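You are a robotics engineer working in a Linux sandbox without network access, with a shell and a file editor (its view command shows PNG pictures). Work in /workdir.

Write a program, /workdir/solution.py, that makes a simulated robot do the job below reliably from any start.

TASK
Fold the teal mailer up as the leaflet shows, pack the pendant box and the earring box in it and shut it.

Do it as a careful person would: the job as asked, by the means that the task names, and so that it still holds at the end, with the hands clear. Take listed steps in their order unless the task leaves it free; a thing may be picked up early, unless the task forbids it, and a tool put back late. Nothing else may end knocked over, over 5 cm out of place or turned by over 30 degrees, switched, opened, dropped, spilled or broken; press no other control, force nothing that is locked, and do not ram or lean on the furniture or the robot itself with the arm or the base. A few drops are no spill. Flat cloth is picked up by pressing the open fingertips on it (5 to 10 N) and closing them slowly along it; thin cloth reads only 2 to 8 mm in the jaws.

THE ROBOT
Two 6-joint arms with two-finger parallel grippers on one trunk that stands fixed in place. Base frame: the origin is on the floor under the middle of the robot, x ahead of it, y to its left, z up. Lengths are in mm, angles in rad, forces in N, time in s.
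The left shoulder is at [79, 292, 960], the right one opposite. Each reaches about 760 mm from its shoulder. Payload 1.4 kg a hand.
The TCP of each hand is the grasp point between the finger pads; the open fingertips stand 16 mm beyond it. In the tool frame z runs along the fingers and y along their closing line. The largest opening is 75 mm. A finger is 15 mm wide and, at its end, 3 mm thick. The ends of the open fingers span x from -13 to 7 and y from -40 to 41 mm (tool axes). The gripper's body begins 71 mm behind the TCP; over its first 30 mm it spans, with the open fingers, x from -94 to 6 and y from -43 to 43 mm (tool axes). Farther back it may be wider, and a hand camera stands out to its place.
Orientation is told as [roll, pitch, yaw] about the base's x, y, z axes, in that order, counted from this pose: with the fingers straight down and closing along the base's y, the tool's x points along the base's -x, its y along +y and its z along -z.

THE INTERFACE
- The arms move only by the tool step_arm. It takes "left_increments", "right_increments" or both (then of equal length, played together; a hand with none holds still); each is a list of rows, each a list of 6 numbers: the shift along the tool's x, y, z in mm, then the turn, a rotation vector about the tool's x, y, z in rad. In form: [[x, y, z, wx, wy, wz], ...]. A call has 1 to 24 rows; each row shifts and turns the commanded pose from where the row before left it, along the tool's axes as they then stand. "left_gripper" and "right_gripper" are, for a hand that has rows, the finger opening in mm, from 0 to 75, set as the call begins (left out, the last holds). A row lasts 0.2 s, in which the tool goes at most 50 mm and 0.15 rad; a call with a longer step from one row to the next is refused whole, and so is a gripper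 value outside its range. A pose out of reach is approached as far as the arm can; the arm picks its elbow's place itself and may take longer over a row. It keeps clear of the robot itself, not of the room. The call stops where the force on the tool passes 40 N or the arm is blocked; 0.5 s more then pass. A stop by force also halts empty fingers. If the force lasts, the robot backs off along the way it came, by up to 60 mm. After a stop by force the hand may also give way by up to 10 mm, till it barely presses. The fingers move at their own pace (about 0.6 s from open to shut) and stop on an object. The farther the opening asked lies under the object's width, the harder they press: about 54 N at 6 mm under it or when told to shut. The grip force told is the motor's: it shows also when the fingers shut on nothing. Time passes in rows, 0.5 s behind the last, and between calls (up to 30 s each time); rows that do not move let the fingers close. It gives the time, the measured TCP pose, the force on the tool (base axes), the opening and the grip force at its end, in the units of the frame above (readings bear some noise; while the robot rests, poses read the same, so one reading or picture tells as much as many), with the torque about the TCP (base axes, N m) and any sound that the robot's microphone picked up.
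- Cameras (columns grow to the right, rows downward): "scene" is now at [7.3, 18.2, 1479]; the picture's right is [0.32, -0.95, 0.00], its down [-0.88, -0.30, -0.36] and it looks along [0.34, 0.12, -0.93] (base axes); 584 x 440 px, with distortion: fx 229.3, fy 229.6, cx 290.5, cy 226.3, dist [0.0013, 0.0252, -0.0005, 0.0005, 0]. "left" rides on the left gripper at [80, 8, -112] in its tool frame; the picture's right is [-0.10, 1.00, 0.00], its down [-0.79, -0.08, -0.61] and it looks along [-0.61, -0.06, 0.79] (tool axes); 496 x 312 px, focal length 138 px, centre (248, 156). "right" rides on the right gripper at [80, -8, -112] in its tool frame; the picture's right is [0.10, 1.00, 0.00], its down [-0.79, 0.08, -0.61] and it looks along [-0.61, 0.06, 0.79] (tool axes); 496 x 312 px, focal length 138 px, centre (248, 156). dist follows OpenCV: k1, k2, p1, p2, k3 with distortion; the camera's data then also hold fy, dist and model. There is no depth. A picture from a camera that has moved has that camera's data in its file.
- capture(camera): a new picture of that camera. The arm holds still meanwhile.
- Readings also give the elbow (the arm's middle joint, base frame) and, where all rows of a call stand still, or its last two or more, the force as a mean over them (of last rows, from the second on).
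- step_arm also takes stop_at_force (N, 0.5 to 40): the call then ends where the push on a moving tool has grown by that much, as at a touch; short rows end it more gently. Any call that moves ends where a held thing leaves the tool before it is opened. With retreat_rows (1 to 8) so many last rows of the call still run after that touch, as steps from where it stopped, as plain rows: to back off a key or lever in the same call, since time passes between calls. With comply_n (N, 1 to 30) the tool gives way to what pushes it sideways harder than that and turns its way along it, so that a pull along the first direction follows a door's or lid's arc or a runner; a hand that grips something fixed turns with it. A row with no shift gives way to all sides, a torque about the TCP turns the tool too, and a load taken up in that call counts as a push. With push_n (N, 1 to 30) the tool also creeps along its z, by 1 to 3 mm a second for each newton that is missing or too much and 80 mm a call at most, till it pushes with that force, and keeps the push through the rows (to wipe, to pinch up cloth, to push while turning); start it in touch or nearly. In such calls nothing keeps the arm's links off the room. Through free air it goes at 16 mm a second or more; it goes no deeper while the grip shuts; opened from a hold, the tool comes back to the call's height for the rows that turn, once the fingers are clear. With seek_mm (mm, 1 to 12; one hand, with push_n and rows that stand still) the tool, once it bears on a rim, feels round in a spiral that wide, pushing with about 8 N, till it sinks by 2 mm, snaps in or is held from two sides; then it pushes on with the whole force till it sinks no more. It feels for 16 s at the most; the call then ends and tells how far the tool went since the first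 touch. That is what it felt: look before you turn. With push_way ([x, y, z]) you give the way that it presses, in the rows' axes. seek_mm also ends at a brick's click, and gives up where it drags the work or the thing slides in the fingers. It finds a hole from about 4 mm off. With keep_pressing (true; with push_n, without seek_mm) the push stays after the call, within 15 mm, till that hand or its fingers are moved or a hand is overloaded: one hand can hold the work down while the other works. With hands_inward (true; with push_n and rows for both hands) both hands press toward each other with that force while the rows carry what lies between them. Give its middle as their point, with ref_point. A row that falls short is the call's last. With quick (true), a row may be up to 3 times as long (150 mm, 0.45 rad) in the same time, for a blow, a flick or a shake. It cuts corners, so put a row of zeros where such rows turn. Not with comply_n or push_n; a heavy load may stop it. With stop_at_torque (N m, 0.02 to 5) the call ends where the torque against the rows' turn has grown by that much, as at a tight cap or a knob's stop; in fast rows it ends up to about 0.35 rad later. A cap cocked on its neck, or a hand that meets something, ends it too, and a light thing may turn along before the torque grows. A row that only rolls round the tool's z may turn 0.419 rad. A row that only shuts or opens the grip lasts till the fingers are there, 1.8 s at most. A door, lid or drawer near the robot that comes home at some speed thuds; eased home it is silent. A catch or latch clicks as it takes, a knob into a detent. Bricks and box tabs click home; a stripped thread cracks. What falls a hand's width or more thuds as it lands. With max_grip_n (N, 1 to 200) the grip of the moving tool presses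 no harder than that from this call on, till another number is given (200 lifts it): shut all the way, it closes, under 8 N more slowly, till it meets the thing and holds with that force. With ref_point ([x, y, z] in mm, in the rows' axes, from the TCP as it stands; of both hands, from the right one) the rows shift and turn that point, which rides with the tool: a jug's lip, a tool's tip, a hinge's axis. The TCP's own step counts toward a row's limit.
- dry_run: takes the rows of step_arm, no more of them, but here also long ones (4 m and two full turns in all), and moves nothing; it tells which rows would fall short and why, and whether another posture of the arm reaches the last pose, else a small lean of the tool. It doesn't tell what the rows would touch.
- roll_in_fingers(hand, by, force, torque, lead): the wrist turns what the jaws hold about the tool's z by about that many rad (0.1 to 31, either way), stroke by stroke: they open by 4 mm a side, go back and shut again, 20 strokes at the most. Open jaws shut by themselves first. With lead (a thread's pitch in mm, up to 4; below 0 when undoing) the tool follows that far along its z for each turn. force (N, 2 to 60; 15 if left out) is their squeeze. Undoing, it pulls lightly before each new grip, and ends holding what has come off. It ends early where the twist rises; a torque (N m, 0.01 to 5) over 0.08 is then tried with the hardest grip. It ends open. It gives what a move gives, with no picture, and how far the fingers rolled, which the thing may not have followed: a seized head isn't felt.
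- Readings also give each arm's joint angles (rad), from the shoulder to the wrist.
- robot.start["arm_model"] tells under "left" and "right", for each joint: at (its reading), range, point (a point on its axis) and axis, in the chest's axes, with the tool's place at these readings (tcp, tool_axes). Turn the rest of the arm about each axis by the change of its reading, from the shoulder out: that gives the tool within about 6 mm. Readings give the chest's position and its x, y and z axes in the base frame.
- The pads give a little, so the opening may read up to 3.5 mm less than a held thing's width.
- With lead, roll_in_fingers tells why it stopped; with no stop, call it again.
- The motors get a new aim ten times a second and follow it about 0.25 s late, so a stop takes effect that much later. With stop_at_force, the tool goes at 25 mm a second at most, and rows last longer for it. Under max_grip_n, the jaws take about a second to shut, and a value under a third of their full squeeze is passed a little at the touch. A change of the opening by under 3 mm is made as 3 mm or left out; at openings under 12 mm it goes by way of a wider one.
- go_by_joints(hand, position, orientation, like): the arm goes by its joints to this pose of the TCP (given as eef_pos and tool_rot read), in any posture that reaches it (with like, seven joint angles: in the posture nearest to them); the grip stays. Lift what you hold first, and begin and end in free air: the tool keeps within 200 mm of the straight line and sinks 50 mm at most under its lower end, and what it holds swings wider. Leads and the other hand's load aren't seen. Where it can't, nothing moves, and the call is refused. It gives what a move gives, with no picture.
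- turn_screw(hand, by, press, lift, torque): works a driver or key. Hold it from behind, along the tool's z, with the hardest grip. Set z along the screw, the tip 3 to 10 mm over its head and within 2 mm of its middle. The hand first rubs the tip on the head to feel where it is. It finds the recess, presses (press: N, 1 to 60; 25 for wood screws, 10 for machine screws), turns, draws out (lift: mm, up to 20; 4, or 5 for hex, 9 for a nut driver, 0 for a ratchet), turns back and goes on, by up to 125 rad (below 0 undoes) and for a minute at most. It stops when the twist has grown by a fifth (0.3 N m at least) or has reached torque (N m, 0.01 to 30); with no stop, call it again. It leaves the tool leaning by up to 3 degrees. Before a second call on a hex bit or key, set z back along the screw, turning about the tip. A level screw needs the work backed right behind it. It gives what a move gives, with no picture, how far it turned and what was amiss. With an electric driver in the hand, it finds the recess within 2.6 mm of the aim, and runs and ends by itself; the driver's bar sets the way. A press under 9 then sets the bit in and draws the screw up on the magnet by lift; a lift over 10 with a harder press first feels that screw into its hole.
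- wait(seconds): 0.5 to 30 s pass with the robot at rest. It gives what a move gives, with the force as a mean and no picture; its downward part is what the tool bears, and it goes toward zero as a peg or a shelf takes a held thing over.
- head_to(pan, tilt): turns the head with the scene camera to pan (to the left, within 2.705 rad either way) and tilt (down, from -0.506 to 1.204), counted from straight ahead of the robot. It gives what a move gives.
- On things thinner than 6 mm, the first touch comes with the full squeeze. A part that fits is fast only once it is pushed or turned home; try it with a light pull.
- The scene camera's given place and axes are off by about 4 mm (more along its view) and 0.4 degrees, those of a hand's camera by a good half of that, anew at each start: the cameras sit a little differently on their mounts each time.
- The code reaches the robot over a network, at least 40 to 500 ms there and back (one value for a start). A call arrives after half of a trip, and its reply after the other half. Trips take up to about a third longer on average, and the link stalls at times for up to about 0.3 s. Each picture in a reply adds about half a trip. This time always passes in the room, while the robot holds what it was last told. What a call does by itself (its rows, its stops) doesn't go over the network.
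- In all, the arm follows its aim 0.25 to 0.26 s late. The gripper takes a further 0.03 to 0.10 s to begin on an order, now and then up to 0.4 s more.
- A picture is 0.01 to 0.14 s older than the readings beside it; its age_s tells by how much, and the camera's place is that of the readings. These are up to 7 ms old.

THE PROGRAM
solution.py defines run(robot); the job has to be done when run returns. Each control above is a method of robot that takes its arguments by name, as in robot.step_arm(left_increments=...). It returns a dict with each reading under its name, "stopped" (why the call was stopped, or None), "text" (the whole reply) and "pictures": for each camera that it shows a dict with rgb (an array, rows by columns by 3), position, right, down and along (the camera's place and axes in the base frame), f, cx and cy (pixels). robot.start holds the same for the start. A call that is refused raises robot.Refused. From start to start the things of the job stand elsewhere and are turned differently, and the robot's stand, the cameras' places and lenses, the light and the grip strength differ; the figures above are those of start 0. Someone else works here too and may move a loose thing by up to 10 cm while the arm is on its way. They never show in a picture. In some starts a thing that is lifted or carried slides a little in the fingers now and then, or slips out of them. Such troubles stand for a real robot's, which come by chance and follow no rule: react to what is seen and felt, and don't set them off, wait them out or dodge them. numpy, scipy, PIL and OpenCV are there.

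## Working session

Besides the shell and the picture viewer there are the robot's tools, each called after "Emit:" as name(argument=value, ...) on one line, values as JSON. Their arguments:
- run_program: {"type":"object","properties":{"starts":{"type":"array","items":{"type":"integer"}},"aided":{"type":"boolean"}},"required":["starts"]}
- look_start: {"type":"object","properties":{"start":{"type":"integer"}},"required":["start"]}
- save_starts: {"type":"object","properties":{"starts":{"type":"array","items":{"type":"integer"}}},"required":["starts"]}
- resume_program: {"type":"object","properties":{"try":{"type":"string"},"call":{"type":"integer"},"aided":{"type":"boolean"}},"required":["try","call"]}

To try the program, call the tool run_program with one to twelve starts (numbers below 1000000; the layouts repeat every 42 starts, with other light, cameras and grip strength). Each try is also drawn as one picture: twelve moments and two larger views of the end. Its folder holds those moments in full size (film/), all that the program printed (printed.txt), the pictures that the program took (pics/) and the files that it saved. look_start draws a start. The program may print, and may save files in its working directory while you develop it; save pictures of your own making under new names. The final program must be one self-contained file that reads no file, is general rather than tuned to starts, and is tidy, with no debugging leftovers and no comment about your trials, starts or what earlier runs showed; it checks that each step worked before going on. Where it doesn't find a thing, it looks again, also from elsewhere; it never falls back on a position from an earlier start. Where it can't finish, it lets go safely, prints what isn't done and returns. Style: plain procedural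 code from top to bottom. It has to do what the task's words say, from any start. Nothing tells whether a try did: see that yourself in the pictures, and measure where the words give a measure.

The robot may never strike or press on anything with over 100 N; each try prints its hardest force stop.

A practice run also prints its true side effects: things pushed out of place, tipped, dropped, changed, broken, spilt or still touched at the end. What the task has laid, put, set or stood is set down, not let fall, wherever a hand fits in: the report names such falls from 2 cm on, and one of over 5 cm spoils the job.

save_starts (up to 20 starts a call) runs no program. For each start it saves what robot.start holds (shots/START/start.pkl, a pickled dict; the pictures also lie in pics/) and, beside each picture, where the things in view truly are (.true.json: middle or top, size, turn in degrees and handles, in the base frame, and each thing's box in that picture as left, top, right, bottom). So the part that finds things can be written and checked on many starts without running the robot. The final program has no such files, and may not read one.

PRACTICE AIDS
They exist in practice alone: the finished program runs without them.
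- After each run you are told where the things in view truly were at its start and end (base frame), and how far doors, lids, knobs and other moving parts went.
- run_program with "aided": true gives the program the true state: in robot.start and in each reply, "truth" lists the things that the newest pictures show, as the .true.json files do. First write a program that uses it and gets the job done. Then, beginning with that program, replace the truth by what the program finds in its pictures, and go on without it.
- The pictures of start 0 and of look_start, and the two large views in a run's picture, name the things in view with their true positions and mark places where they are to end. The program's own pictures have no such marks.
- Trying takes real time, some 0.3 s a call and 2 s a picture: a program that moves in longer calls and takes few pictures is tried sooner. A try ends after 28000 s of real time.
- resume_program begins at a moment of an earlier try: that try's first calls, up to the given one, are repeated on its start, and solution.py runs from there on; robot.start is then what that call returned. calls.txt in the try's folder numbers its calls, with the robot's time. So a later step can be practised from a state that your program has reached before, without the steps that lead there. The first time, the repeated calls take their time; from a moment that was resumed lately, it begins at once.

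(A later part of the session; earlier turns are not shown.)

```bash
cd /workdir; cat vision.py things.py
```

```text
from motion import *
from scipy.optimize import least_squares


# ---------------------------------------------------------------- seeing the mailer

def rim_samples():
    """Points along the panels' borders: panel, place, direction, and whether the card is cut there rather than creased."""
    rows = []
    for i, outline in enumerate(OUTLINE):
        for a, b in zip(outline, np.roll(outline, -1, 0)):
            count = int(np.linalg.norm(b - a) / 6)
            for p in a + (b - a) * (np.arange(count)[:, None] + 0.5) / max(count, 1):
                x, y, _ = flat = apply(FLAT[i], [*p, 0])
                joined = [j for j in range(len(NAMES)) if i == PARENT[j] or j == PARENT[i]]
                creased = any(depth_in(NAMES[j], apply(inv(FLAT[j]), flat)) > -0.2 for j in joined)
                if not (abs(x) < 13 and y < -110 or abs(x) > 220 and abs(y) < 13):
                    rows.append((i, *p, *unit(b - a), not creased))
    rows = np.array(rows)
    return rows[:, 0].astype(int), rows[:, 1:3], rows[:, 3:5], rows[:, 5] > 0


def face_samples():
    grid = np.mgrid[3.5:190:14, -91:92:14].reshape(2, -1).T
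    rows = [(i, *p) for i, name in enumerate(NAMES) for p in grid - [94 * (i == 0), 0] if depth_in(name, p) > 3]
    return np.array(rows)[:, 0].astype(int), np.c_[np.array(rows)[:, 1:], np.zeros(len(rows))]


RIM_PANEL, RIM_PLACE, RIM_WAY, RIM_CUT = rim_samples()
FACE_PANEL, FACE_PLACE = face_samples()


def project(view, camera, points):
    p = apply(inv(camera), points)
    return np.where(p[..., 2:] > 15, p[..., :2] / np.maximum(p[..., 2:], 1) * view['f'] + view['centre'], -999)


def rays(view, camera, pixels):
    xy = (pixels - view['centre']) / view['f']
    return unit(np.concatenate([xy, np.ones_like(xy[..., :1])], -1) @ camera[:3, :3].T)


def sample(image, pixels):
    """The picture's values at these pixels; zero outside it."""
    flat = np.asarray(pixels, np.float32).reshape(-1, 2)
    padded = np.resize(flat, (len(flat) // 1000 + 1, 1000, 2))
    values = cv2.remap(image, padded, None, cv2.INTER_LINEAR)
    return values.reshape((-1,) + image.shape[2:])[:len(flat)].reshape(pixels.shape[:-1] + image.shape[2:])


def camera_of(view, x=None):
    """Where the camera truly stood, by the estimate x."""
    x = S['x'] if x is None else x
    name = view['name']
    seat = x[..., ARM[name] + 9 * (name in HANDS):][..., :6]
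    seat = view['seat'] @ pose(Rotation.from_rotvec(np.radians(seat[..., 3:])).as_matrix(), seat[..., :3])
    return calibrated(name, view['q'], x)[..., 5, :, :] @ seat if name in HANDS else seat


def prepare(name, picture):
    """A picture made ready for measuring: its colours, how teal each pixel is, and where the robot does not hide the room."""
    rgb, f, centre = picture['rgb'], picture['f'], np.array([picture['cx'], picture['cy']])
    if 'dist' in picture:
        given, wanted = (np.array([[f, 0, centre[0]], [0, fy, centre[1]], [0, 0, 1]]) for fy in (picture['fy'], f))
        rgb = cv2.undistort(rgb, given, np.array(picture['dist']), None, wanted)
    colour = cv2.GaussianBlur(rgb.astype(np.float32), (0, 0), 0.6)
    red, green, blue = np.moveaxis(colour, 2, 0)
    teal = np.clip((np.minimum(green, 0.5 * (green + blue)) - red) / (colour.mean(2) + 14) * 3.5 - 0.45, 0, 1)
    told = pose(np.array([picture['right'], picture['down'], picture['along']]).T, picture['position'])
    view = dict(name=name, f=f, centre=centre - 0.5, colour=colour, teal=teal, seat=told)
    if name in HANDS:
        seat = S['seat'].setdefault(name, inv(forward(name, S['q'][name])) @ told)
        S['q'][name] = inverse(name, told @ inv(seat))
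        view.update(q=S['q'][name], seat=seat)
    camera = camera_of(view)
    view['grid'] = np.moveaxis(np.mgrid[1.5:rgb.shape[0]:4, 1.5:rgb.shape[1]:4][::-1], 0, 2)
    way = rays(view, camera, view['grid'])
    hidden = np.zeros(way.shape[:2], bool)
    for height in (823, 907):
        far = (height - camera[2, 3]) / (way[..., 2] + 1e-9)
        hidden |= (far > 0) & (camera[0, 3] + far * way[..., 0] < 180)
    for hand in HANDS:
        centres, radii, _ = body(hand, S['q'][hand], S['reply'][hand + '_width'])
        upper = np.linspace([80, 300 * SIDE[hand], 940], centres[0], 7)
        centres, radii = np.vstack([centres, upper]), np.r_[radii, np.full(len(upper), 38)]
        far = np.linalg.norm(centres - camera[:3, 3], axis=1)
        seen = far > radii + 40 * (hand == name)
        wide = np.arcsin((radii[seen] + (1.5 if hand == name else 7)) / (far[seen] + 7)) + 2.5 / f
        hidden |= (way @ unit(centres - camera[:3, 3])[seen].T > np.cos(wide)).any(2)
    view['open'] = cv2.resize((~hidden).astype(np.float32), rgb.shape[1::-1])
    view['open'][:3] = view['open'][-3:] = view['open'][:, :3] = view['open'][:, -3:] = 0
    return view


def first_hit(frames, eye, way):
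    """For rays (K, n, 3) from the eye into K shapes: which panel each meets first, and how far off (inf for none)."""
    back = inv(frames).astype(np.float32)
    start = apply(back, eye.astype(np.float32)).astype(np.float32)[:, :, None]
    way = way.astype(np.float32)[:, None] @ np.swapaxes(back[..., :3, :3], -1, -2)
    far = -start[..., 2] / (way[..., 2] + 1e-9)
    lines = BORDER.astype(np.float32)
    outside = ((start[..., :2] + far[..., None] * way[..., :2]) @ np.swapaxes(lines[..., :2], 1, 2) + lines[:, None, :, 2]).max(-1)
    far = np.where((outside < 1.2) & (far > 0), far, np.inf)
    return far.argmin(1), far.min(1)


def rim_in_view(view, camera, frames, chosen):
    """The chosen rim samples of K shapes as the camera sees them: their place on the panel, pixel, outward direction,
    weight (zero where hidden or not to be made out) and whether more card lies beyond them."""
    F, eye = frames[:, RIM_PANEL[chosen]], camera[:3, 3]
    place, way = RIM_PLACE[chosen], RIM_WAY[chosen]
    along = (F[..., :3, :2] @ way[:, :, None])[..., 0]
    side = np.sign(((eye - F[..., :3, 3]) * F[..., :3, 2]).sum(-1))
    normal, outward = F[..., :3, 2] * side[..., None], np.cross(along, F[..., :3, 2])
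    points = (F[..., :3, :2] @ place[:, :, None])[..., 0] + F[..., :3, 3] + CARD * normal
    pixel = project(view, camera, points)
    step, aside = project(view, camera, points + along) - pixel, project(view, camera, points + outward) - pixel
    out = unit(step[..., ::-1] * [1, -1])
    across = (aside * out).sum(-1)
    out *= np.sign(across)[..., None]
    far = np.linalg.norm(points - eye, axis=-1)
    within, beyond = (first_hit(frames, eye, rays(view, camera, pixel + reach * out)) for reach in (-2.5, 2 + 2.5 * view['f'] / far[..., None]))
    seen = (within[0] == RIM_PANEL[chosen]) & (beyond[1] > far - np.where(RIM_CUT[chosen], 3, 14)) & (beyond[0] != RIM_PANEL[chosen]) | (
        (within[0] == RIM_PANEL[chosen]) & np.isinf(beyond[1]))
    inner = np.isfinite(beyond[1])
    alike = np.abs((frames[np.arange(len(frames))[:, None], beyond[0], :3, 2] * normal).sum(-1)) > 0.9
    cut_shows = RIM_CUT[chosen] & ((outward * (eye - points)).sum(-1) / far * 3 * view['f'] / far > 0.9)
    seen &= (~inner | ~alike | cut_shows) & (np.abs(across) > 0.15) & (sample(view['open'], pixel) > 0.9)
    weight = seen * np.minimum(np.linalg.norm(step, axis=-1) * 1.2, 1) * np.where(inner & ~cut_shows, 0.5, 1)
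    return np.concatenate([place + 0 * side[..., None], CARD * side[..., None]], -1), pixel, out, weight, inner


def edge_marks(view, pixel, out, inner, reach):
    """How much the picture looks like the card's edge at each half pixel within reach of these pixels."""
    steps = np.arange(-reach - 2, reach + 2.1, 0.5)
    at = pixel[..., None, :] + steps[:, None] * out[..., None, :]
    aside = 1.3 * out[..., None, ::-1] * [1, -1]
    colour, teal = (sample(view[key], at + aside) + sample(view[key], at - aside) for key in ('colour', 'teal'))
    change = np.linalg.norm(colour[..., 6:-2, :] - colour[..., 2:-6, :], axis=-1)
    change /= change + 0.3 * colour[..., :-8, 1] + 25
    return 1.5 * change * teal[..., :-8] / 2 * (1 - np.minimum(teal[..., 7:-1], teal[..., 8:]) / 2 * np.where(inner, 0.25, 0.9)[..., None])


def fit(views, x, P):
    """The estimate and its covariance after fitting the card's edges in these views; x and P are those before."""
    start, tight, doubt = x, np.linalg.inv(P), P
    everything = np.arange(len(RIM_PANEL))
    for trust in (0.002, 0.01, 0.05, 0.25, 1, 1):
        tried = x + np.vstack([np.zeros(SIZE), 0.02 * np.eye(SIZE)])
        frames = panels(tried)
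        rows = []
        for view in views:
            cameras = camera_of(view, tried)
            place, pixel, out, weight, inner = (a[0] for a in rim_in_view(view, cameras[0], frames[:1], everything))
            seen = weight > 0
            F = frames[:, RIM_PANEL[seen]]
            points = (F[..., :3, :3] @ place[seen, :, None])[..., 0] + F[..., :3, 3]
            pixels = project(view, cameras, points)
            J = ((pixels[1:] - pixels[0]) * out[seen]).sum(-1).T / 0.02
            spread = np.sqrt(((J @ doubt) * J).sum(1) + 1.5)
            reach = int(np.clip(2.5 * spread.max(initial=0), 4, 26))
            steps = np.arange(-reach, reach + 0.1, 0.5)
            marks = edge_marks(view, pixel[seen], out[seen], inner[seen], reach)
            best = (marks * np.exp(-0.2 * (steps / spread[:, None]) ** 2)).argmax(1)
            near = np.maximum(marks - 0.75 * marks[np.arange(len(best)), best, None], 0) * (np.abs(steps - steps[best, None]) < 1.6)
            found = np.clip((marks[np.arange(len(best)), best] - 0.15) / 0.25, 0, 1)
            noise = 0.5 + 0.6 * view['f'] / np.linalg.norm(points[0] - cameras[0, :3, 3], axis=1)
            rows.append(np.c_[J, near @ steps / (near.sum(1) + 1e-9), weight[seen], found, noise, RIM_PANEL[seen]])
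        rows = np.vstack(rows)
        J, (miss, weight, found, noise, owner) = rows[:, :SIZE], rows[:, SIZE:].T
        left = miss * 0
        for _ in range(5):
            agree = found / (1 + (left / (1.2 * noise * trust ** -0.25)) ** 2) ** 2
            weighted = J.T * (trust * weight * agree / (2.5 * noise) ** 2)
            doubt = np.linalg.inv(tight + weighted @ J)
            step = doubt @ (weighted @ miss - tight @ (x - start))
            left = miss - J @ step
        x = x + step
    owner = owner.astype(int)
    return x, doubt, np.bincount(owner, weight, len(NAMES)), np.bincount(owner, weight * found * (np.abs(left) < 1.6 * noise), len(NAMES))


# The estimate's doubt at the start, what is added to it from look to look, and the outline of an open finger.
ARM_DOUBT = [1, 1.5, 1.5, 4, 2, 3, 12, 10, 6, 1.6, 1.6, 3, 0.25, 0.25, 0.25, *[0] * 6]
DOUBT = np.array([15, 15, 4, *[0.3] * 19, *ARM_DOUBT, *ARM_DOUBT, 3, 3, 5, 0.4, 0.4, 0.4])
ARM_WANDER = [*[0.03] * 6, *[0.1] * 3, *[0] * 6, 0.15, 0.25, 0.3, 0.45, 0.35, 0.35]
WANDER = np.array([2.5, 2.5, 1.0, *[1.5] * 16, 0.1, 0.2, 0.2, *ARM_WANDER, *ARM_WANDER, *[0] * 6])
PLAY = [ARM[hand] + k for hand in HANDS for k in range(15, 21)]
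FINGER_LINES = np.array([[(-36.5, 38.1, -26), (-9.8, 37.5, 9.7)], [(6, 40.5, 11.1), (6, 44.8, -12.9)], [(6, 44.8, -12.9), (6, 58.9, -46.3)]])


def pictures(names=('left', 'right', 'scene')):
    return [prepare(name, S['robot'].capture(camera=name)['pictures'][name]) for name in names]


def seat_camera(view):
    """Take a hand camera's true seat from the outline of the open fingers."""
    part = ARM[view['name']] + np.arange(9, 15)
    lines = np.vstack([FINGER_LINES, FINGER_LINES[:, ::-1] * [1, -1, 1]])
    points = np.concatenate(np.linspace(lines[:, 0], lines[:, 1], 8)[1:-1])
    ahead = points + np.tile(unit(lines[:, 1] - lines[:, 0]), (6, 1))

    def seen(seat, points):
        return project(view, view['seat'] @ twist(np.r_[seat[:3], np.radians(seat[3:])]), points)

    seat = np.zeros(6)
    for reach in (6, 4, 3):
        pixel = seen(seat, points)
        out = unit((seen(seat, ahead) - pixel)[:, ::-1] * [1, -1])
        steps = np.arange(-reach - 1, reach + 1.1, 0.25)
        light = sample(view['colour'], pixel[:, None] + steps[:, None] * out[:, None]).mean(-1)
        rise, steps = light[:, 8:] - light[:, :-8], steps[4:-4]
        near = np.maximum(rise - 0.6 * rise.max(1, keepdims=True), 0) * (np.abs(steps - steps[rise.argmax(1), None]) < 1.6)
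        edge = pixel + (near @ steps / (near.sum(1) + 1e-9))[:, None] * out
        weight = np.clip((rise.max(1) - 15) / 25, 0, 1)
        found = least_squares(lambda s: np.r_[((seen(s, points) - edge) * out).sum(1) * weight / 0.6, s / DOUBT[part]], seat, loss='soft_l1')
        seat = found.x
    return part, seat, np.linalg.inv(found.jac.T @ found.jac)


def family(name):
    """A panel and all that hang on it."""
    return [name] + [n for child in NAMES if BLANK[child][0] == name for n in family(child)]


def settled(name, x):
    """The angle of a crease that is known for good: those of a latched side with its ears, and the flaps of the shut lid."""
    if name.split()[0] in S['latched'] and 'wing' not in name:
        return 81 if 'top' in name else 99 if 'inner' in name else 90
    return 90 if BLANK[name][0] == 'lid' and x[SLOT['lid']] > 82 else None


def varied(x, names, figures):
    shapes = np.tile(x[:22], (len(figures), 1))
    shapes[:, [SLOT[name] for name in names]] = figures
    return shapes


def locate(views, x, reach):
    """The mailer's place, within reach (mm, mm, degrees) of x, at which its panels cover the most teal."""
    def judge(figures):
        F = panels(x)[FACE_PANEL[::3]]
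        points = apply(mailer(figures) @ inv(mailer(x)), (F[:, :3, :3] @ FACE_PLACE[::3, :, None])[..., 0] + F[:, :3, 3])
        return sum(sample(cover, project(view, camera_of(view, x), points)).mean(1) for view, cover in zip(views, covers))

    covers = [cv2.GaussianBlur((view['teal'] - 0.6) * view['open'] * (2 if view['name'] == 'scene' else 1), (0, 0), 2) for view in views]
    return np.r_[search(x[:3] - reach, x[:3] + reach, judge, int(500 + np.prod(reach) / 1000), 9)[0], x[3:]]


def merit(views, result):
    """How well a fit accounts for the edges and for the teal in these views."""
    x, _, seen, matched = result
    total = (matched - 0.4 * seen).sum()
    for view in views:
        camera, pixels = camera_of(view, x), view['grid'].reshape(-1, 2)
        far = first_hit(panels(x)[None], camera[:3, 3], rays(view, camera, pixels)[None])[1][0]
        scale = view['f'] / far[np.isfinite(far)]
        total += 0.15 * (sample(view['cover'], pixels[np.isfinite(far)]) * np.minimum(1.2 * scale, 1) / scale ** 2).sum()
    return total


def card_marks(view):
    """For each pixel: how much it speaks for card there, or against it. Teal that may be a picture in the leaflet counts for nothing."""
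    marks = (view['teal'] - 0.55) * view['open']
    if 'leaflet' in S['things']:
        (frame, half), camera = S['things']['leaflet'], camera_of(view)
        eye, way = apply(inv(frame), camera[:3, 3]) - [0, 0, half[2]], rays(view, camera, view['grid']) @ frame[:3, :3]
        printed = (np.abs(eye - way * eye[2] / (way[..., 2:] + 1e-9))[..., :2] < half[:2]).all(2) & (way[..., 2] < 0)
        marks = np.minimum(marks, 1 - cv2.resize(printed.astype(np.float32), marks.shape[::-1]))
    return marks


def limits(name):
    return (-70, 160) if 'ear' in name or 'wing' in name else (-45, 125) if name in ('lid', 'tuck flap') else (-4, 125)


def scan(views, x, names, steady=0.02):
    """The angles of these creases at which the card best matches the pictures, and how much that gains."""
    moving = [INDEX[n] for n in set(sum(map(family, names), []))]
    chosen, faces = np.flatnonzero(np.isin(RIM_PANEL, moving)), np.isin(FACE_PANEL, moving)
    thinned = len(chosen) // 70 + 1
    before = x[[SLOT[name] for name in names]]
    grid = np.meshgrid(*[np.arange(*limits(name), 4 + 3 * (len(names) - 1)) for name in names])
    figures = np.vstack([before, np.reshape(grid, (len(names), -1)).T])
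    frames = panels(varied(x, names, figures))
    marks = -steady * np.abs(figures - before).sum(1) - np.maximum(TABLE - 4 - card_points(frames)[..., 2].min(1), 0)
    F = frames[:, FACE_PANEL[faces]]
    points = (F[..., :3, :3] @ FACE_PLACE[faces, :, None])[..., 0] + F[..., :3, 3]
    rest = frames[:1].copy()
    rest[:, moving, :3, 3] = 1e6
    for view in views:
        camera = camera_of(view, x)
        _, pixel, out, weight, inner = rim_in_view(view, camera, frames, chosen[::thinned])
        marks += thinned * (weight * (np.minimum(edge_marks(view, pixel, out, inner, 1.5).max(-1), 0.55) - 0.25)).sum(1)
        way, teal = points - camera[:3, 3], sample(view['cover'], project(view, camera, points))
        before_card = np.isfinite(first_hit(rest, camera[:3, 3], unit(way).reshape(1, -1, 3))[1]).reshape(teal.shape)
        size = np.abs((unit(way) * F[..., :3, 2]).sum(-1)) * np.minimum(1.2 * view['f'] / np.linalg.norm(way, axis=-1), 1)
        marks += (size * np.minimum(teal, ~before_card)).sum(1)
    return np.r_[varied(x, names, figures[marks.argmax(), None])[0], x[22:]], marks.max() - marks[0]


def estimate(views, loose=(), otherwise=None):
    """Bring the estimate up to date. The loose creases have been worked on and may stand anywhere;
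    otherwise tells where creases would stand if the last step has failed."""
    def widened(names, by):
        return P + np.diag(np.isin(np.arange(SIZE), [SLOT[name] for name in names]) * by ** 2)

    def better(start, P, by=0):
        result = fit(views, np.r_[start[:22], x[22:]], P)
        return result if merit(views, result) > merit(views, best) + by else best

    for view in views:
        view['cover'] = card_marks(view)
    x, P = S['x'].copy(), S['P'].copy()
    x[PLAY] = P[PLAY] = P[:, PLAY] = 0
    P += np.diag(WANDER ** 2)
    P = widened([*loose, *(otherwise or ())], 8)
    best = fit(views, x, P)
    for reach in ([50, 50, 20], [130, 130, 50]):
        if best[3].sum() < (0.6 if reach[0] < 100 else 0.45) * best[2].sum() + 5:
            P = widened(['x', 'y', 'yaw', 'tilt'], 5)
            best = better(x, P)
            best = better(locate(views, x, np.array(reach)), P)
    if otherwise:
        failed = np.r_[varied(best[0], list(otherwise), [list(otherwise.values())])[0], x[22:]]
        best = better(scan(views, failed, [name for name in otherwise if 'top' not in name])[0], P)
    for name in NAMES[1:]:
        if 'top' not in name and not settled(name, best[0]):
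            names = [name, name.replace('outer', 'inner')][:1 + ('outer' in name and name in loose)]
            found, gain = scan(views, best[0], names)
            doubt = 0 if name in loose else 3
            if np.abs(found - best[0]).max() > 6 and gain > 0.5 + doubt / 2:
                wide = widened(names, 8)
                result = better(found, wide, doubt)
                best, P = result, P if result is best else wide
    S['x'], S['P'], S['seen'], S['matched'] = best
    S['x'][3:19] = [settled(name, S['x']) or angle(name) for name in NAMES[1:]]
from vision import *


# ---------------------------------------------------------------- seeing the other things

ITEMS = {'pendant box': np.array([37.5, 26, 10]), 'earring box': np.array([24, 24, 9])}
BOARD = np.array([60, 100, 6])
LEAFLET = np.array([210, 164, 60])
SQUARE = np.vstack([np.c_[np.linspace(-0.85, 0.85, 6), -np.ones(6)] @ turn(2, -90 * k)[:2, :2] for k in range(4)])


def likeness(view, kind):
    """How much each pixel looks like this kind of thing, judged against the colour of the table's wood."""
    def bell(value, width):
        return np.exp(-(value / width) ** 2)

    tone = np.log(view['colour'] + 6) @ np.float32([[1, -0.5, 1 / 3], [0, 1, 1 / 3], [-1, -0.5, 1 / 3]])
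    wood = tone[(np.abs(tone - [0.65, 0, 5]) < [0.35, 0.1, 1]).all(2) & (view['open'] > 0.9)]
    warm, green, light = np.moveaxis(tone - (np.median(wood, 0) if len(wood) > 300 else np.float32([0.5, 0.04, 4.85])), 2, 0)
    if kind == 'table':
        return np.maximum(bell(warm, 0.2) * (light > -1), view['teal'])
    if kind == 'board':
        return bell(warm + 0.5, 0.22) * bell(green - 0.03, 0.15) * bell(light + 0.45, 0.5)
    if kind == 'leaflet':
        return np.maximum(bell(warm + 0.39, 0.2) * np.clip(light + 0.7, 0, 1), 0.4 * view['teal'])
    if kind == 'earring box':
        return np.clip(-green / 0.4, 0, 1) * np.minimum(np.exp(light + 0.5), 1)
    return bell(warm + 0.3, 0.2) * np.clip(light + 0.75, 0, 1.1)


def find_face(views, kind, half, frames, low, high, count=3000, rim=SQUARE):
    """The figures, between low and high, of the frame in which a rectangle stands out best in its colour, and by how much."""
    steps = np.array([0.03, 0.1, 0.25, 0.55])[:, None, None] * min(*half[:2], 150) * np.trunc(rim)
    points = np.concatenate([rim * half[:2] - steps, rim * half[:2] + steps]).reshape(-1, 2)
    points = np.c_[points, 0 * points[:, 0]]
    sights = [(view, camera_of(view), np.dstack([likeness(view, kind), view['open']]).astype(np.float32)) for view in views]

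    def judge(figures):
        F = frames(figures)
        marks, total = 0, 0
        for view, camera, image in sights:
            inside, outside = np.split(sample(image, project(view, camera, apply(F, points))), 2, axis=1)
            seen = inside[..., 1] * outside[..., 1]
            weight = (300 / np.linalg.norm(middle - camera[:3, 3])) ** (2 if kind in ITEMS else 0)
            marks, total = marks + weight * ((inside - outside)[..., 0] * seen).mean(1), total + weight
        return marks / total

    middle = frames(np.mean([low, high], 0)[None])[0, :3, 3]
    figures = search(low, high, judge, count, 6)[0]
    low, high = np.r_[figures[:2] - half[0], low[2:]], np.r_[figures[:2] + half[0], high[2:]]
    return search(low, high, judge, 600, 9, figures)


def lying_at(figures, height):
    return shift(figures[..., 0], figures[..., 1], TABLE + height) @ turn(2, figures[..., 2])


def find_room(views):
    """Find the table's front edge, the wall at its right end, the leaflet, and the board with the two boxes."""
    def tables(figures):
        return lying_at(figures, 0) @ shift(-600, 400)

    def sheets(figures):
        return corner @ shift(figures[..., 0], figures[..., 1]) @ turn(2, figures[..., 2]) @ turn(0, 54) @ shift(0, LEAFLET[1])

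    place, table = find_face(views, 'table', [600, 400], tables, [0, -800, -125], [950, -50, -15], rim=SQUARE[:12])
    corner = lying_at(place, 0)
    S['edge'] = np.r_[corner[:2, 1], corner[:2, 1] @ place[:2]]
    S['things']['wall'] = corner @ shift(300), np.array([300, 2000, 2000])
    place, leaflet = find_face(views, 'leaflet', LEAFLET, sheets, [-1100, 250, -40], [-200, 700, 40])
    S['things']['leaflet'] = sheets(place) @ shift(0, 0, 2 - LEAFLET[2]), LEAFLET
    marks = [table / 0.25, leaflet / 0.08, find_board(views, np.array([550, -100]), 450) / 0.12]
    marks += [find_item(views, name, S['things']['board'][0][:2, 3], 200, 0.08) / 0.08 for name in ITEMS]
    debug('room', corner[:2, 3], S['edge'], place, np.array(marks), *[(n, S['things'][n][0][:3, 3]) for n in S['things'] if n != 'wall'])
    return min(marks) > 1


def find_board(views, near, reach):
    place, mark = find_face(views, 'board', BOARD, lambda f: lying_at(f, 2 * BOARD[2]), [*(near - reach), -100], [*(near + reach), 100], 20 * reach)
    if mark > 0.12 or 'board' not in S['things']:
        S['things']['board'] = lying_at(place, BOARD[2]), BOARD
    return mark


def support(places):
    """How high above the table a thing rests at these places."""
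    points = np.c_[places[:, :2], np.full(len(places), TABLE + 1)]
    return np.maximum(2 * BOARD[2] * (box_distance(points, *S['things']['board']) < 1), 2 * CARD * (card_distance(panels(shape()), points)[0] < 1))


def find_item(views, name, near, reach, least):
    """Look for a box within reach of a place, and note where it lies if it stands out by at least so much."""
    half = ITEMS[name]

    def tops(figures):
        return lying_at(figures, support(figures) + 2 * half[2] + figures[:, 3])

    place, mark = find_face(views, name, half, tops, [*(near - reach), -100, -3], [*(near + reach), 100, 2], int(500 + reach ** 2 / 8))
    if mark > least:
        S['things'][name] = tops(place[None])[0] @ shift(0, 0, -half[2]), half
    return mark
```

```bash
cd /workdir; cat pack.py dev.py kin.py; cat b.sh st.sh g.sh; ls tmp/snap; cat tmp/snap/cand.py
```

```text
from ops import *


# ---------------------------------------------------------------- packing the boxes

CORNERS = np.array([(x, y, z) for x in (-1, 1) for y in (-1, 1) for z in (-1, 1)])


def in_tray(name):
    x, y, _ = (inv(mailer()) @ S['things'][name][0])[:3, 3]
    return abs(x) < 70 and abs(y) < 42 and name not in S['carried']


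def seek(name, near, reach):
    """Look for a box from above, if need be from several sides."""
    tried = []
    for hand in ('right', 'right', 'left', 'right'):
        tried.append(overlook(hand, np.r_[near, TABLE + 20], 150 + 20 * len(tried), tried))
        views = pictures((hand, 'scene'))
        find_board(views, S['things']['board'][0][:2, 3], 120)
        if spotted(views, name, near, reach + 60 * len(tried)):
            return
    raise Trouble('the %s is not to be seen' % name)


def spotted(views, name, near, reach):
    mark = find_item(views, name, near, reach, 0.22)
    debug('   spot', name, mark, S['things'][name][0][:3, 3], item_truth(name))
    return mark > 0.22


def check_place(name, hand):
    """With a hand about to touch a box: see where it is, and make sure that it is still there."""
    before = S['things'][name][0]
    if not spotted(pictures((hand, 'scene')), name, before[:2, 3], 130):
        seek(name, before[:2, 3], 130)
        raise Trouble('the %s was hidden' % name)
    frame, half = S['things'][name]
    turns = frame @ turn(2, np.arange(0, 360, 90 if half[0] == half[1] else 180))
    frame = turns[np.argmax(turns[:, :3, 0] @ before[:3, 0])]
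    S['things'][name] = frame, half
    if np.linalg.norm(apply(frame, half) - apply(before, half)) > 22:
        raise Trouble('the %s has been moved' % name)
    return frame


def grips(name, figures):
    """Poses of the fingertips in a box's frame, as they come down and once they have shut."""
    half = ITEMS[name]
    quarter, skew, pitch, roll, along = figures.T
    quarter = 90 * np.floor(quarter) if half[0] == half[1] else 180 * np.floor(quarter / 2)
    height = 4 + 6 * np.abs(np.sin(np.radians(pitch))) + half[1] * np.abs(np.sin(np.radians(roll)))
    middle = turn(2, quarter) @ shift(along * (half[0] - 10), 0, height - half[2])
    return middle @ turn(2, skew) @ turn(0, roll) @ turn(1, pitch) @ DOWN, middle @ turn(1, pitch) @ DOWN


def reaching(T):
    return np.stack([shift(0, 0, 24) @ T @ shift(0, 0, -30), T], -3)


def plan_grip(hand, name):
    def judge(figures):
        cost = np.abs(figures[:, 1:] - [0, -30, 0, 0]) @ [0.15, 0.08, 0.7, 1.5]
        return rate(hand, reaching(S['things'][name][0] @ grips(name, figures)[0]), 75, None, cost)

    figures, mark = search([0, -22, -50, -10, -1], [3.99, 22, 50, 10, 1], judge, 1000, 6)
    return mark, hand, figures


def plan_put(hand, name, held, tray):
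    """Where to set a box down that is held so: in one half of the tray, or else on the table.
    Gives the mark and the box's pose in the mailer's frame."""
    half = ITEMS[name]
    others = [thing for key, thing in S['things'].items() if key != name]

    def frames(figures):
        x, y, quarter, yaw, pitch, roll = figures.T
        F = shift(x, y) @ turn(0, roll) @ turn(1, pitch) @ turn(2, 90 * np.floor(quarter) + yaw)
        return shift(0, 0, 2 * CARD * tray - apply(F, CORNERS * half)[..., 2].min(1)) @ F

    def judge(figures):
        F = frames(figures)
        corners, T = apply(F, CORNERS * half), mailer() @ F @ held
        placed = apply(mailer(), corners)
        free = np.min([box_distance(placed, *thing) for thing in others], (0, 2))
        if tray:
            inner = (corners[..., 0] * np.sign(figures[:, :1])).min(1)
            cost = 2 * np.maximum(np.abs(corners[..., :2]) - [70, 41], 0).max(1).sum(1) + 0.3 * np.maximum(10 - inner, 0) + 2 * np.maximum(-5 - inner, 0)
            cost += 2 * np.maximum(9 - free, 0) + 0.05 * np.abs(figures[:, 3]) + 0.15 * np.abs(figures[:, 1] - 2)
        else:
            free = np.min([free, inland(placed).min(1), card_distance(panels(shape()), placed.mean(1)).min(0) - 70], 0)
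            cost = np.maximum(35 - free, 0) + 0.05 * np.abs(np.linalg.norm(T[:, :2, 3] - [60, 300 * SIDE[hand]], axis=1) - 530)
            cost += 0.015 * np.linalg.norm(T[:, :3, 3] - where(hand)[:3, 3], axis=1)
        return rate(hand, shift(0, 0, [95 * tray, 40, 0]) @ T[:, None], 2 * half[1] + 4, None, cost + 0.25 * np.abs(figures[:, 4:]).sum(1))

    high = np.array([50, 20, 3.99, 20, 13, 13] if tray else [400, 300, 3.99, 45, 10, 10])
    figures, mark = search(-high * [1, 1, 0, 1, 1, 1], high, judge, 1500 if tray else 4000, 7)
    return mark, frames(figures[None])[0]


def pick(name, hand, figures):
    """Take a box by two opposite sides and lift it."""
    half = ITEMS[name]
    touch, held = (T[0] for T in grips(name, figures[None]))
    approach(hand, reaching(S['things'][name][0] @ touch), 75)
    T = check_place(name, hand) @ touch
    settle(hand, shift(0, 0, 12) @ T @ shift(0, 0, -16))
    move(hand, T, speed=8)
    move(hand, T, grip=0, max_grip_n=30, rest=6)
    debug('pick', name, figures, (where(hand) - T)[:3, 3], S['reply'][hand + '_force'], S['reply'][hand + '_width'], S['reply'][hand + '_grasp_force'])
    spots = [(x, y, 0) for x in np.linspace(-1, 1, 4) * (half[0] - 8) for y in np.linspace(-1, 1, 3) * (half[1] - 8)]
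    S['load'][hand] = np.c_[apply(inv(held), spots), np.full(len(spots), 11)]
    S['carried'][name], S['opening'][hand] = (hand, held), S['reply'][hand + '_width']
    del S['things'][name]
    if abs(S['opening'][hand] - 2 * half[1] - 1) < 7:
        move(hand, [shift(0, 0, 15) @ T, shift(0, 0, 30) @ T @ shift(0, 0, -25)], speed=10)


def put(name):
    """Set the carried box down in the tray, or where that cannot be done with this grip, on the table."""
    def check():
        if abs(S['reply'][hand + '_width'] - 2 * ITEMS[name][1] - 1) > 7:
            raise Trouble('the %s is not between the fingers' % name)

    hand, held = S['carried'][name]
    check()
    load = S['load'].pop(hand)
    mark, place = plan_put(hand, name, held, True)
    if mark < -6:
        mark, place = max((mark, place), plan_put(hand, name, held, False), key=lambda plan: plan[0])
    S['load'][hand] = load
    debug('put', name, mark, described(mailer() @ place @ held))
    height = 80 if abs(place[0, 3]) < 70 and abs(place[1, 3]) < 42 else 30
    approach(hand, shift(0, 0, [height, 0]) @ mailer() @ place @ held, None)
    check()
    look_again(hand)
    T = mailer() @ place @ held
    settle(hand, shift(0, 0, height) @ T)
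    move(hand, [shift(0, 0, 8) @ T, T], speed=9)
    move(hand, T, [0, 0, -1.5], speed=5)
    debug('   down', (where(hand) - T)[:3, 3], S['reply'][hand + '_force'], S['reply'][hand + '_width'])
    release(name)
    move(hand, shift(0, 0, [20, height + 15]) @ T, speed=12)
    if not spotted(pictures((hand, 'scene')), name, T[:2, 3], 70):
        seek(name, T[:2, 3], 70)


def release(name):
    hand, held = S['carried'].pop(name)
    del S['load'][hand]
    frame = where(hand) @ inv(held)
    S['things'][name] = pose(turn(2, np.degrees(np.arctan2(frame[1, 0], frame[0, 0]))), [*frame[:2, 3], TABLE + 2 * CARD + ITEMS[name][2]]), ITEMS[name]
    move(hand, S['goal'][hand][0], grip=min(S['opening'][hand] + 8, 75), max_grip_n=200, rest=2)


def plan_drag(name, quarter):
    """How the shut right hand hooks one side of a box and draws it to where it can be gripped.
    Gives the mark for that and the later grip, the path in the box's frame and where the box should end."""
    frame, half = S['things'].pop(name)
    balls, gaps, side = hand_balls(0)[:36], np.arange(3, 34, 3), turn(2, quarter)
    out, wide, _ = np.abs(half @ side[:3, :3])

    def hooks(figures):
        yaw, toward, lean, along, stroke = figures.T
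        R = inv(frame) @ stance(yaw, toward, lean)
        tried = pose(R[:, None], (side @ shift(out + gaps, along[:, None], half[2] - 9))[..., :3, 3])
        clear = (box_distance(apply(tried, balls[:, :3]), np.eye(4), half) - balls[:, 3]).min(-1) > 0
        touch = tried[np.arange(len(figures)), clear.argmax(1)]
        steps = shift([6, 6, 0, 0] - stroke[:, None] * [0, 0, 0.5, 1], 0, [26, 0, 0, 0])
        share = stroke / (1 + (along / 25) ** 2)  # a box that is drawn off its middle turns rather than follows
        after = frame @ side @ shift(-share) @ turn(2, np.degrees(share * along / 25 ** 2)) @ inv(side)
        return side @ steps @ inv(side) @ touch[:, None], after, ~clear.any(1)

    def judge(figures):
        paths, after, jammed = hooks(figures)
        way = after[:, :2, 3] - [60, -300]
        awry = np.degrees(np.arccos(np.abs(unit(way)[:, None] @ after[:, :2, :1 + (half[0] == half[1])]).max((1, 2)).clip(0, 1)))
        cost = 0.15 * np.maximum(np.linalg.norm(way, axis=1) + 1.3 * np.maximum(awry - 12, 0) - 640, 0) + 99 * jammed + 0.03 * figures[:, 4]
        for key, thing in S['things'].items():
            if key == 'board' and frame[2, 3] > thing[0][2, 3] + half[2]:
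                cost += 0.3 * np.maximum(np.abs(apply(inv(thing[0]), after[:, :3, 3])[:, :2]) - BOARD[:2] + 15, 0).sum(1)
            else:
                cost += 0.3 * np.maximum(5 - box_distance(apply(after, CORNERS * half), *thing).min(1), 0)
        return rate('right', frame @ paths, 0, None, cost + 0.2 * np.maximum(figures[:, 2] - 58, 0))

    figures, _ = search([-270, -270, 0, 8 - wide, 20], [90, 90, 72, wide - 8, 60], judge, 2500, 10)
    (path,), (after,), _ = hooks(figures[None])
    mark = rate('right', (frame @ path)[None], 0)[0]
    S['things'][name] = after, half
    mark = min(mark + 6, plan_grip('right', name)[0])
    S['things'][name] = frame, half
    return mark, name, path, after


def drag(name, path, after, hand='right'):
    approach(hand, shift(0, 0, [15, 0]) @ S['things'][name][0] @ path[:2], 0)
    above, *path = check_place(name, hand) @ path
    settle(hand, above)
    move(hand, path, speed=7)
    debug('drag', name, described(where(hand)), described(path[-1]), S['reply'][hand + '_force'])
    move(hand, shift(*(0.15 * (path[0] - path[-1])[:3, 3] + [0, 0, 30])) @ path[-1], speed=10)
    S['things'][name] = after, ITEMS[name]
    seek(name, after[:2, 3], 20)


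def pack_step():
    """Bring one more box a step nearer to the tray."""
    for name in S['carried']:
        return put(name)
    left = [name for name in ITEMS if not in_tray(name)]
    (mark, hand, figures), name = max(((plan_grip(hand, name), name) for name in left for hand in HANDS), key=lambda plan: plan[0][0])
    debug('grip', name, mark, hand, figures)
    if mark < 0:
        drawn, *way = max((plan_drag(name, quarter) for name in left for quarter in (0, 90, 180, 270)), key=lambda plan: plan[0])
        debug('drag', way[0], drawn)
        if drawn > mark + 4:
            return drag(*way)
    if mark < -35:
        raise Trouble('no hand can grip the ' + name)
    pick(name, hand, figures)
    put(name)
from main import *
import sys, pickle, os, time
np.set_printoptions(precision=1, suppress=True, linewidth=200)
FAKE = os.environ.get('FAKE')
def debug(*a): print('%6.1f' % S['reply']['clock'], *[round(x, 1) if isinstance(x, float) else x for x in a])
def described(T):
    T = inv(mailer()) @ T; u = -T[:3, 2]; lean = np.degrees(np.arccos(np.clip(u[2], -1, 1))); to = np.degrees(np.arctan2(u[1], u[0]))
    R = turn(2, to) @ turn(1, -lean) @ turn(2, -to) @ T
    return '(%.0f %.0f %.0f|y%.0f l%.0f>%.0f)' % (*T[:3, 3], np.degrees(np.arctan2(-R[1, 0], -R[0, 0])), lean, to)
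def short(n): return ''.join(w[0] for w in n.split())
def changes():
    "what has truly changed since it was last told"
    out = []
    for n in NAMES[1:]:
        t = S['true'].get('teal mailer ' + n)
        if t and abs(t['now'] - S['told'].get(n, 0)) >= 1.5: S['told'][n] = t['now']; out.append('%s %.0f' % (short(n), t['now']))
    m = S['true'].get('teal mailer')
    if m:
        p = np.array([*m['centre'], m['yaw'], m['tilt']])
        if np.abs(p - S['told'].get('at', 0)).max() >= 2: S['told']['at'] = p; out.append('at %d,%d,%d,%d t%d' % tuple(p))
    return ' '.join(out)
def report(loose):
    if FAKE or not S['true']: return
    bad = ['%s %.0f(%.0f)' % (short(n), angle(n), S['fresh']['teal mailer ' + n]['now']) for n in NAMES[1:] if 'teal mailer ' + n in S['fresh'] and abs(angle(n) - S['fresh']['teal mailer ' + n]['now']) > 4]
    m = S['true'].get('teal mailer'); c = changes()
    d = S['x'][:3] - [*m['centre'][:2], m['yaw']] if m else S['x'][:3] * 0
    moved = np.abs(d - S.get('offset', 99)).max() > 2.5
    if moved: S['offset'] = d
    if bad or c or moved or S['matched'].sum() < .65 * S['seen'].sum(): debug('  look %d/%d' % (S['matched'].sum(), S['seen'].sum()), c, 'off %s' % d if moved else '', 'WRONG ' + ' '.join(bad) if bad else '')
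    S['log'].append(dict(tag='estimate', loose=loose, x=S['x'].copy(), P=S['P'].copy()))
    for n in NAMES[1:] if S.get('cheat') else ():
        t = S['fresh'].get('teal mailer ' + n)
        if t and abs(angle(n) - t['now']) > 6: S['x'][SLOT[n]] = t['now']
    S['fresh'] = {}
def true_things():
    T = S['true']
    for n, key in (('order board', 'board'), ('mailer leaflet', 'leaflet'), ('pendant box', 'pendant box'), ('earring box', 'earring box')):
        if n in T: S['things'][key] = shift(*T[n]['centre']) @ turn(2, T[n]['yaw']), np.array(T[n]['size']) / 2
    if 'mailer leaflet' in T:
        t = T['mailer leaflet']
        S['things']['leaflet'] = shift(*t['centre']) @ turn(2, t['yaw']) @ turn(0, 54) @ shift(0, 0, -58), np.array([210, 164, 60.])
    if 'order board' not in T and 'pendant box' in T and 'earring box' in T and 'board' not in S['things']:
        a, b = np.array(T['pendant box']['centre']), np.array(T['earring box']['centre'])
        S['things']['board'] = shift(*(a + b)[:2] / 2, 746) @ turn(2, np.degrees(np.arctan2(*(a - b)[1::-1]))), np.array([100, 60, 6.])
def peek(hand, name, tell=True):
    if FAKE: S['true'].setdefault('teal mailer ' + name, {'now': 0})
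    if FAKE or not S['true']: return
    S['fresh'] = {}; S['robot'].capture(camera=hand)
    if 'teal mailer ' + name not in S['fresh']: S['robot'].capture(camera='scene')
    if 'teal mailer ' + name not in S['fresh']: S['robot'].capture(camera=other(hand))
    c = tell and changes()
    if c: print('         peek', c)
    S['fresh'] = {}
class Counted:
    def __init__(s, r): s.r = r
    def __getattr__(s, k):
        v = getattr(s.r, k)
        if k in ('start', 'Refused'): return v
        def call(**a):
            S['calls'] += 1
            r = v(**a)
            if FAKE: return r
            with open('texts.txt', 'a') as f: print('##', S['calls'], k, {n: len(x) if 'increm' in n else x for n, x in a.items()}, '\n' + r['text'], file=f)
            for l in r['text'].split('\n'):
                if any(w in l.lower() for w in ('click', 'sound', 'thud')): debug('SOUND', l)
            if k == 'capture':
                new = {t['name']: t for t in r.get('truth') or []}; S['true'].update(new); S['fresh'].update(new)
                S['log'].append(dict(tag='pic', cam=a['camera'], pic=r['pictures'][a['camera']], truth=r.get('truth'), q=dict(S['q']), x=S['x'].copy(), seat=dict(S['seat']), r={k: v for k, v in S['reply'].items() if k != 'pictures'}))
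            return r
        return call
def item_truth(name):
    t = S['fresh'].get(name)
    return t and (t['centre'], t['yaw'], t['tilt'])
if FAKE:
    def look(*loose, by=None, otherwise=None): pass
    def survey():
        m = S['true']['teal mailer']; S['x'][:3] = *m['centre'][:2], m['yaw']; true_things(); S['surveyed'] = True
        import pickle; c = pickle.load(open('/workdir/corners.pkl', 'rb'))[int(FAKE) % 42]
        corner = lying_at(np.array(c), 0); S['edge'] = np.r_[corner[:2, 1], corner[:2, 1] @ c[:2]]; S['things']['wall'] = corner @ shift(300), np.array([300, 2000, 2000])
    def spotted(views, name, near, reach): return True
    def find_board(*a): pass
    def pictures(*a): return []
begin0, stage0, run0 = begin, stage, run
def begin(robot):
    if not FAKE: sys.stdout = open('out.txt', 'w', buffering=1)
    if 'STATE' in globals(): return resume(robot)
    begin0(Counted(robot))
    S.update(calls=0, log=[], told={}, fresh={}, passed=set())
    S['true'] = {t['name']: t for t in robot.start.get('truth') or []}
def checkpoint(name=''):
    "the state, to be embedded for resume_program"
    state = {k: v for k, v in S.items() if k not in ('robot', 'log')}
    state['reply'] = {k: v for k, v in S['reply'].items() if k not in ('pictures', 'truth')}
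    if not FAKE: pickle.dump(state, open('state_%d.pkl' % S['calls'], 'wb'))
    debug('==', S['calls'], name)
DEPTH, COUNT, LIMIT = [0], {}, 1500
def stage(what, done, step, tries, enough=None):
    def marked():
        checkpoint(what)
        if S['reply']['clock'] > LIMIT and 'clear' not in what: raise Unfinished('finish in time')
        step()
    top = DEPTH[0] == 0
    if top:
        COUNT[what] = COUNT.get(what, 0) + 1
        key = what + (str(COUNT[what]) if COUNT[what] > 1 else '')
        if key in S['passed'] or what == 'flatten the left lid wing' and 'flatten the lid wing' in S['passed']: return
    DEPTH[0] += 1
    try: stage0(what, done, marked, tries, enough)
    finally: DEPTH[0] -= 1
    if top: S['passed'].add(key)
def resume(robot):
    import base64
    def fits(entry):
        st = robot.start
        if 'left_eef_pos' in st: return abs(st['clock'] - entry[0])
        return min(abs(p['f'] - entry[1][n][0]) + abs(p['cx'] - entry[1][n][1]) + abs(p['cy'] - entry[1][n][2]) for n, p in st['pictures'].items())
    entry = STATE[0] if FAKE or len(STATE) == 1 else min(STATE, key=fits)
    S.update(pickle.loads(base64.b64decode(entry[2])), robot=Counted(robot), log=[])
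    print('resumed at', S['calls'], S['reply']['clock'], list(robot.start)[:4])
    if 'latched' not in S:
        S['latched'] = {side for side in HANDS if 'roll the %s wall' % side in S['passed']}
        S['passed'].discard('fold the left lid wing2')
        if 'roll the left wall' in S['passed']: S['passed'].add('fold the left lid wing')
    if FAKE:
        robot.G = globals(); robot.T = {h: forward(h, S['sent'][h]) for h in HANDS}; robot.w = dict(S['opening']); note(robot.reply())
    elif 'left_eef_pos' in robot.start: note(robot.start)
def run(robot):
    t = time.time()
    try: run0(robot)
    except Exception:
        import traceback; traceback.print_exc(file=sys.stdout)
    if S['true'] and not FAKE: S['told'] = {}; look()
    debug('END real %d cpu %d' % (time.time() - t, time.process_time()))
    if not FAKE: pickle.dump(S['log'], open('log.pkl', 'wb'))
import re

import numpy as np
import cv2
from scipy.spatial.transform import Rotation

HANDS = ('left', 'right')
TABLE = 740.0
S = {}


# ---------------------------------------------------------------- geometry

def turn(axis, degrees):
    """Rotation about a coordinate axis as 4x4; degrees may be an array."""
    a = np.radians(np.asarray(degrees, float))
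    i, j = (axis + 1) % 3, (axis + 2) % 3
    T = np.zeros(a.shape + (4, 4)) + np.eye(4)
    T[..., i, i] = T[..., j, j] = np.cos(a)
    T[..., j, i] = np.sin(a)
    T[..., i, j] = -np.sin(a)
    return T


def shift(x, y=0.0, z=0.0):
    x, y, z = np.broadcast_arrays(x, y, z)
    T = np.zeros(x.shape + (4, 4)) + np.eye(4)
    T[..., 0, 3], T[..., 1, 3], T[..., 2, 3] = x, y, z
    return T


def pose(R, p):
    R, p = np.asarray(R, float), np.asarray(p, float)
    T = np.zeros(np.broadcast_shapes(R.shape[:-2], p.shape[:-1]) + (4, 4)) + np.eye(4)
    T[..., :3, :3] = R[..., :3, :3]
    T[..., :3, 3] = p
    return T


def inv(T):
    R = np.swapaxes(T[..., :3, :3], -1, -2)
    return pose(R, -(R @ T[..., :3, 3:])[..., 0])


def apply(T, points):
    points = np.asarray(points, float)
    if points.ndim == 1:
        return T[..., :3, :3] @ points + T[..., :3, 3]
    return points @ np.swapaxes(T[..., :3, :3], -1, -2) + T[..., None, :3, 3]


def twist(v):
    """Pose from a shift (mm) and a rotation vector (rad)."""
    return pose(cv2.Rodrigues(np.array(v[3:6], float))[0], v[:3])


def untwist(T):
    return np.r_[T[:3, 3], Rotation.from_matrix(T[:3, :3]).as_rotvec()]


def unit(v):
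    v = np.asarray(v, float)
    return v / (np.linalg.norm(v, axis=-1, keepdims=True) + 1e-12)


# ---------------------------------------------------------------- arms

DOWN = np.diag([-1.0, 1, -1, 1])
SIDE = {'left': 1, 'right': -1}
LOW = np.array([-148, -88, 41, -88, -88, -118.0])  # a straighter elbow lets the hand lag behind its readings
HIGH = np.array([148, 118, 175, 88, 88, 118.0])
TOOL = shift(44, 0, 166.3)


def links(hand, q):
    """Frames of the six links for joint angles in degrees; the last one is the TCP."""
    T = shift(60, 300 * SIDE[hand], 960) @ turn(2, q[..., 0])
    frames = [T]
    for k, offset, axis in ((1, (20, 0, 0), 1), (2, (0, 0, 264), 1), (3, (-60, 0, 245), 1), (4, (0, 0, 74), 0)):
        T = T @ shift(*offset) @ turn(axis, q[..., k])
        frames.append(T)
    return np.stack(frames + [T @ turn(2, q[..., 5]) @ TOOL], -3)


def forward(hand, q):
    return links(hand, q)[..., 5, :, :]


def inverse(hand, T):
    """Joint angles for TCP poses; a pose out of reach gives a stretched elbow beyond its limit."""
    wrist = (T @ inv(TOOL))[..., :3, 3] - [60, 300 * SIDE[hand], 960]
    q0 = np.arctan2(wrist[..., 1], wrist[..., 0])
    R = turn(2, -np.degrees(q0)) @ T
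    pitch = np.arctan2(R[..., 0, 2], R[..., 2, 2]) % (2 * np.pi)
    r = np.hypot(wrist[..., 0], wrist[..., 1]) - 20 - 74 * np.sin(pitch)
    z = wrist[..., 2] - 74 * np.cos(pitch)
    fore = np.hypot(60, 245)
    bend = np.arccos(np.clip((r * r + z * z - 264 ** 2 - fore ** 2) / (2 * 264 * fore), -1, 1))
    q1 = np.arctan2(r, z) - np.arctan2(fore * np.sin(bend), 264 + fore * np.cos(bend))
    q2 = np.where(bend > 0.1, bend + np.arctan2(60, 245), -1.0)
    q4 = -np.arcsin(np.clip(R[..., 1, 2], -1, 1))
    return np.degrees(np.stack([q0, q1, q2, pitch - q1 - q2, q4, np.arctan2(R[..., 1, 0], R[..., 1, 1])], -1))


def jacobian(hand, q, point):
    """Motion and turn, per rad of each joint, of a point that rides with the hand: (..., 6, 6)."""
    F = links(hand, q)
    axes = np.stack([F[..., k, :3, a] for k, a in enumerate((2, 1, 1, 1, 0, 2))], -2)
    return np.concatenate([np.cross(axes, point[..., None, :] - F[..., :3, 3][..., [0, 1, 2, 3, 4, 4], :]), axes], -1)


def reading(reply, hand):
    R = Rotation.from_euler('xyz', reply[hand + '_tool_rot']).as_matrix()
    return pose(R, reply[hand + '_eef_pos']) @ DOWN
#!/bin/bash
cd /workdir; ./mk.sh kin.py model.py motion.py vision.py things.py ops.py pack.py main.py dev.py "$@"
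#!/bin/bash
# st.sh RUNPREFIX: tries per stage and troubles
for d in runs/$1_start*; do echo -n "${d##*start}: "; grep -E "==|While|Not done|Traceback|END|folded" $d/out.txt | sed -E 's/^ *[0-9.]+ == [0-9]+ //; s/While trying to [^:]*: (.*)/!\1/; s/fold the //; s/^ *([0-9]+)\.[0-9] END.*/END\1/; s/the //g; s/ within reach//; s/^Not done.*/NOTDONE/' | awk '{ if ($0 ~ /^!/) {o=substr($0,1,16); gsub(/ /,"_",o)} else if (NF>1) {o=""; for(i=1;i<=NF;i++) o=o substr($i,1,1)} else o=$0; if (o==p) n++; else {if (p!="") printf "%s%s ", p, (n>1?"*" n:""); p=o; n=1} } END {printf "%s\n", p}' | cut -c1-${2:-330}; done
#!/bin/bash
# g.sh run "stage" seconds [width] [nth]: log from the nth start of a stage
t=$(awk -v p="$2" -v n=${5:-1} '$0 ~ "== .*" p {if (++k==n) {print int($1); exit}}' runs/$1/out.txt)
echo "--- $1"; X=${X:-SOUND} ./v.sh $1 $t $((t+$3)) 400 | grep -v -E '^[0-9.]+ look [0-9/]+ *$' | sed -E 's/ off \[[^]]*\]//; s/\(the readings.*//; s/; the commanded.*//' | cut -c1-${4:-150}
c1.log
c1.pkl
cal0.py
cand.py
colfit.py
corners.pkl
crop.py
dev.py
embed.py
fake.py
fit0.py
kin.py
lib.py
logpics.py
logv.py
main.py
model.py
mont.py
motion.py
off.py
ops.py
pack.py
plot.py
prim.py
rp.py
solution.py
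spheres.npy
state.py
things.py
util.py
vision.py
vt.py
x0.py
x1.py
x2.py
x3.py

from rp import *
out=[]
for run in sys.argv[2:]:
    G=groups(run); setup(run)
    for k,(g,e,true,fresh_) in enumerate(G):
        if k<3 or g[0]['r']['clock']>(1000 if '23' in run[-2:] else 1e9): continue
        S['latched']={s for s in HANDS if true.get(s+' wall top',{'now':0})['now']>75 and true[s+' outer wall']['now']>85}
        x=g[0]['x']; views=[view_of(p,x) for p in g]; S['P']=G[k-1][1]['P']; S['cands']=[]
        estimate(views,e['loose'],None)
        out+=[(run,g[0]['r']['clock'],*c,true.get(c[0],{'now':0})['now']) for c in S['cands']]
    pickle.dump(out,open(sys.argv[1],'wb'))
```

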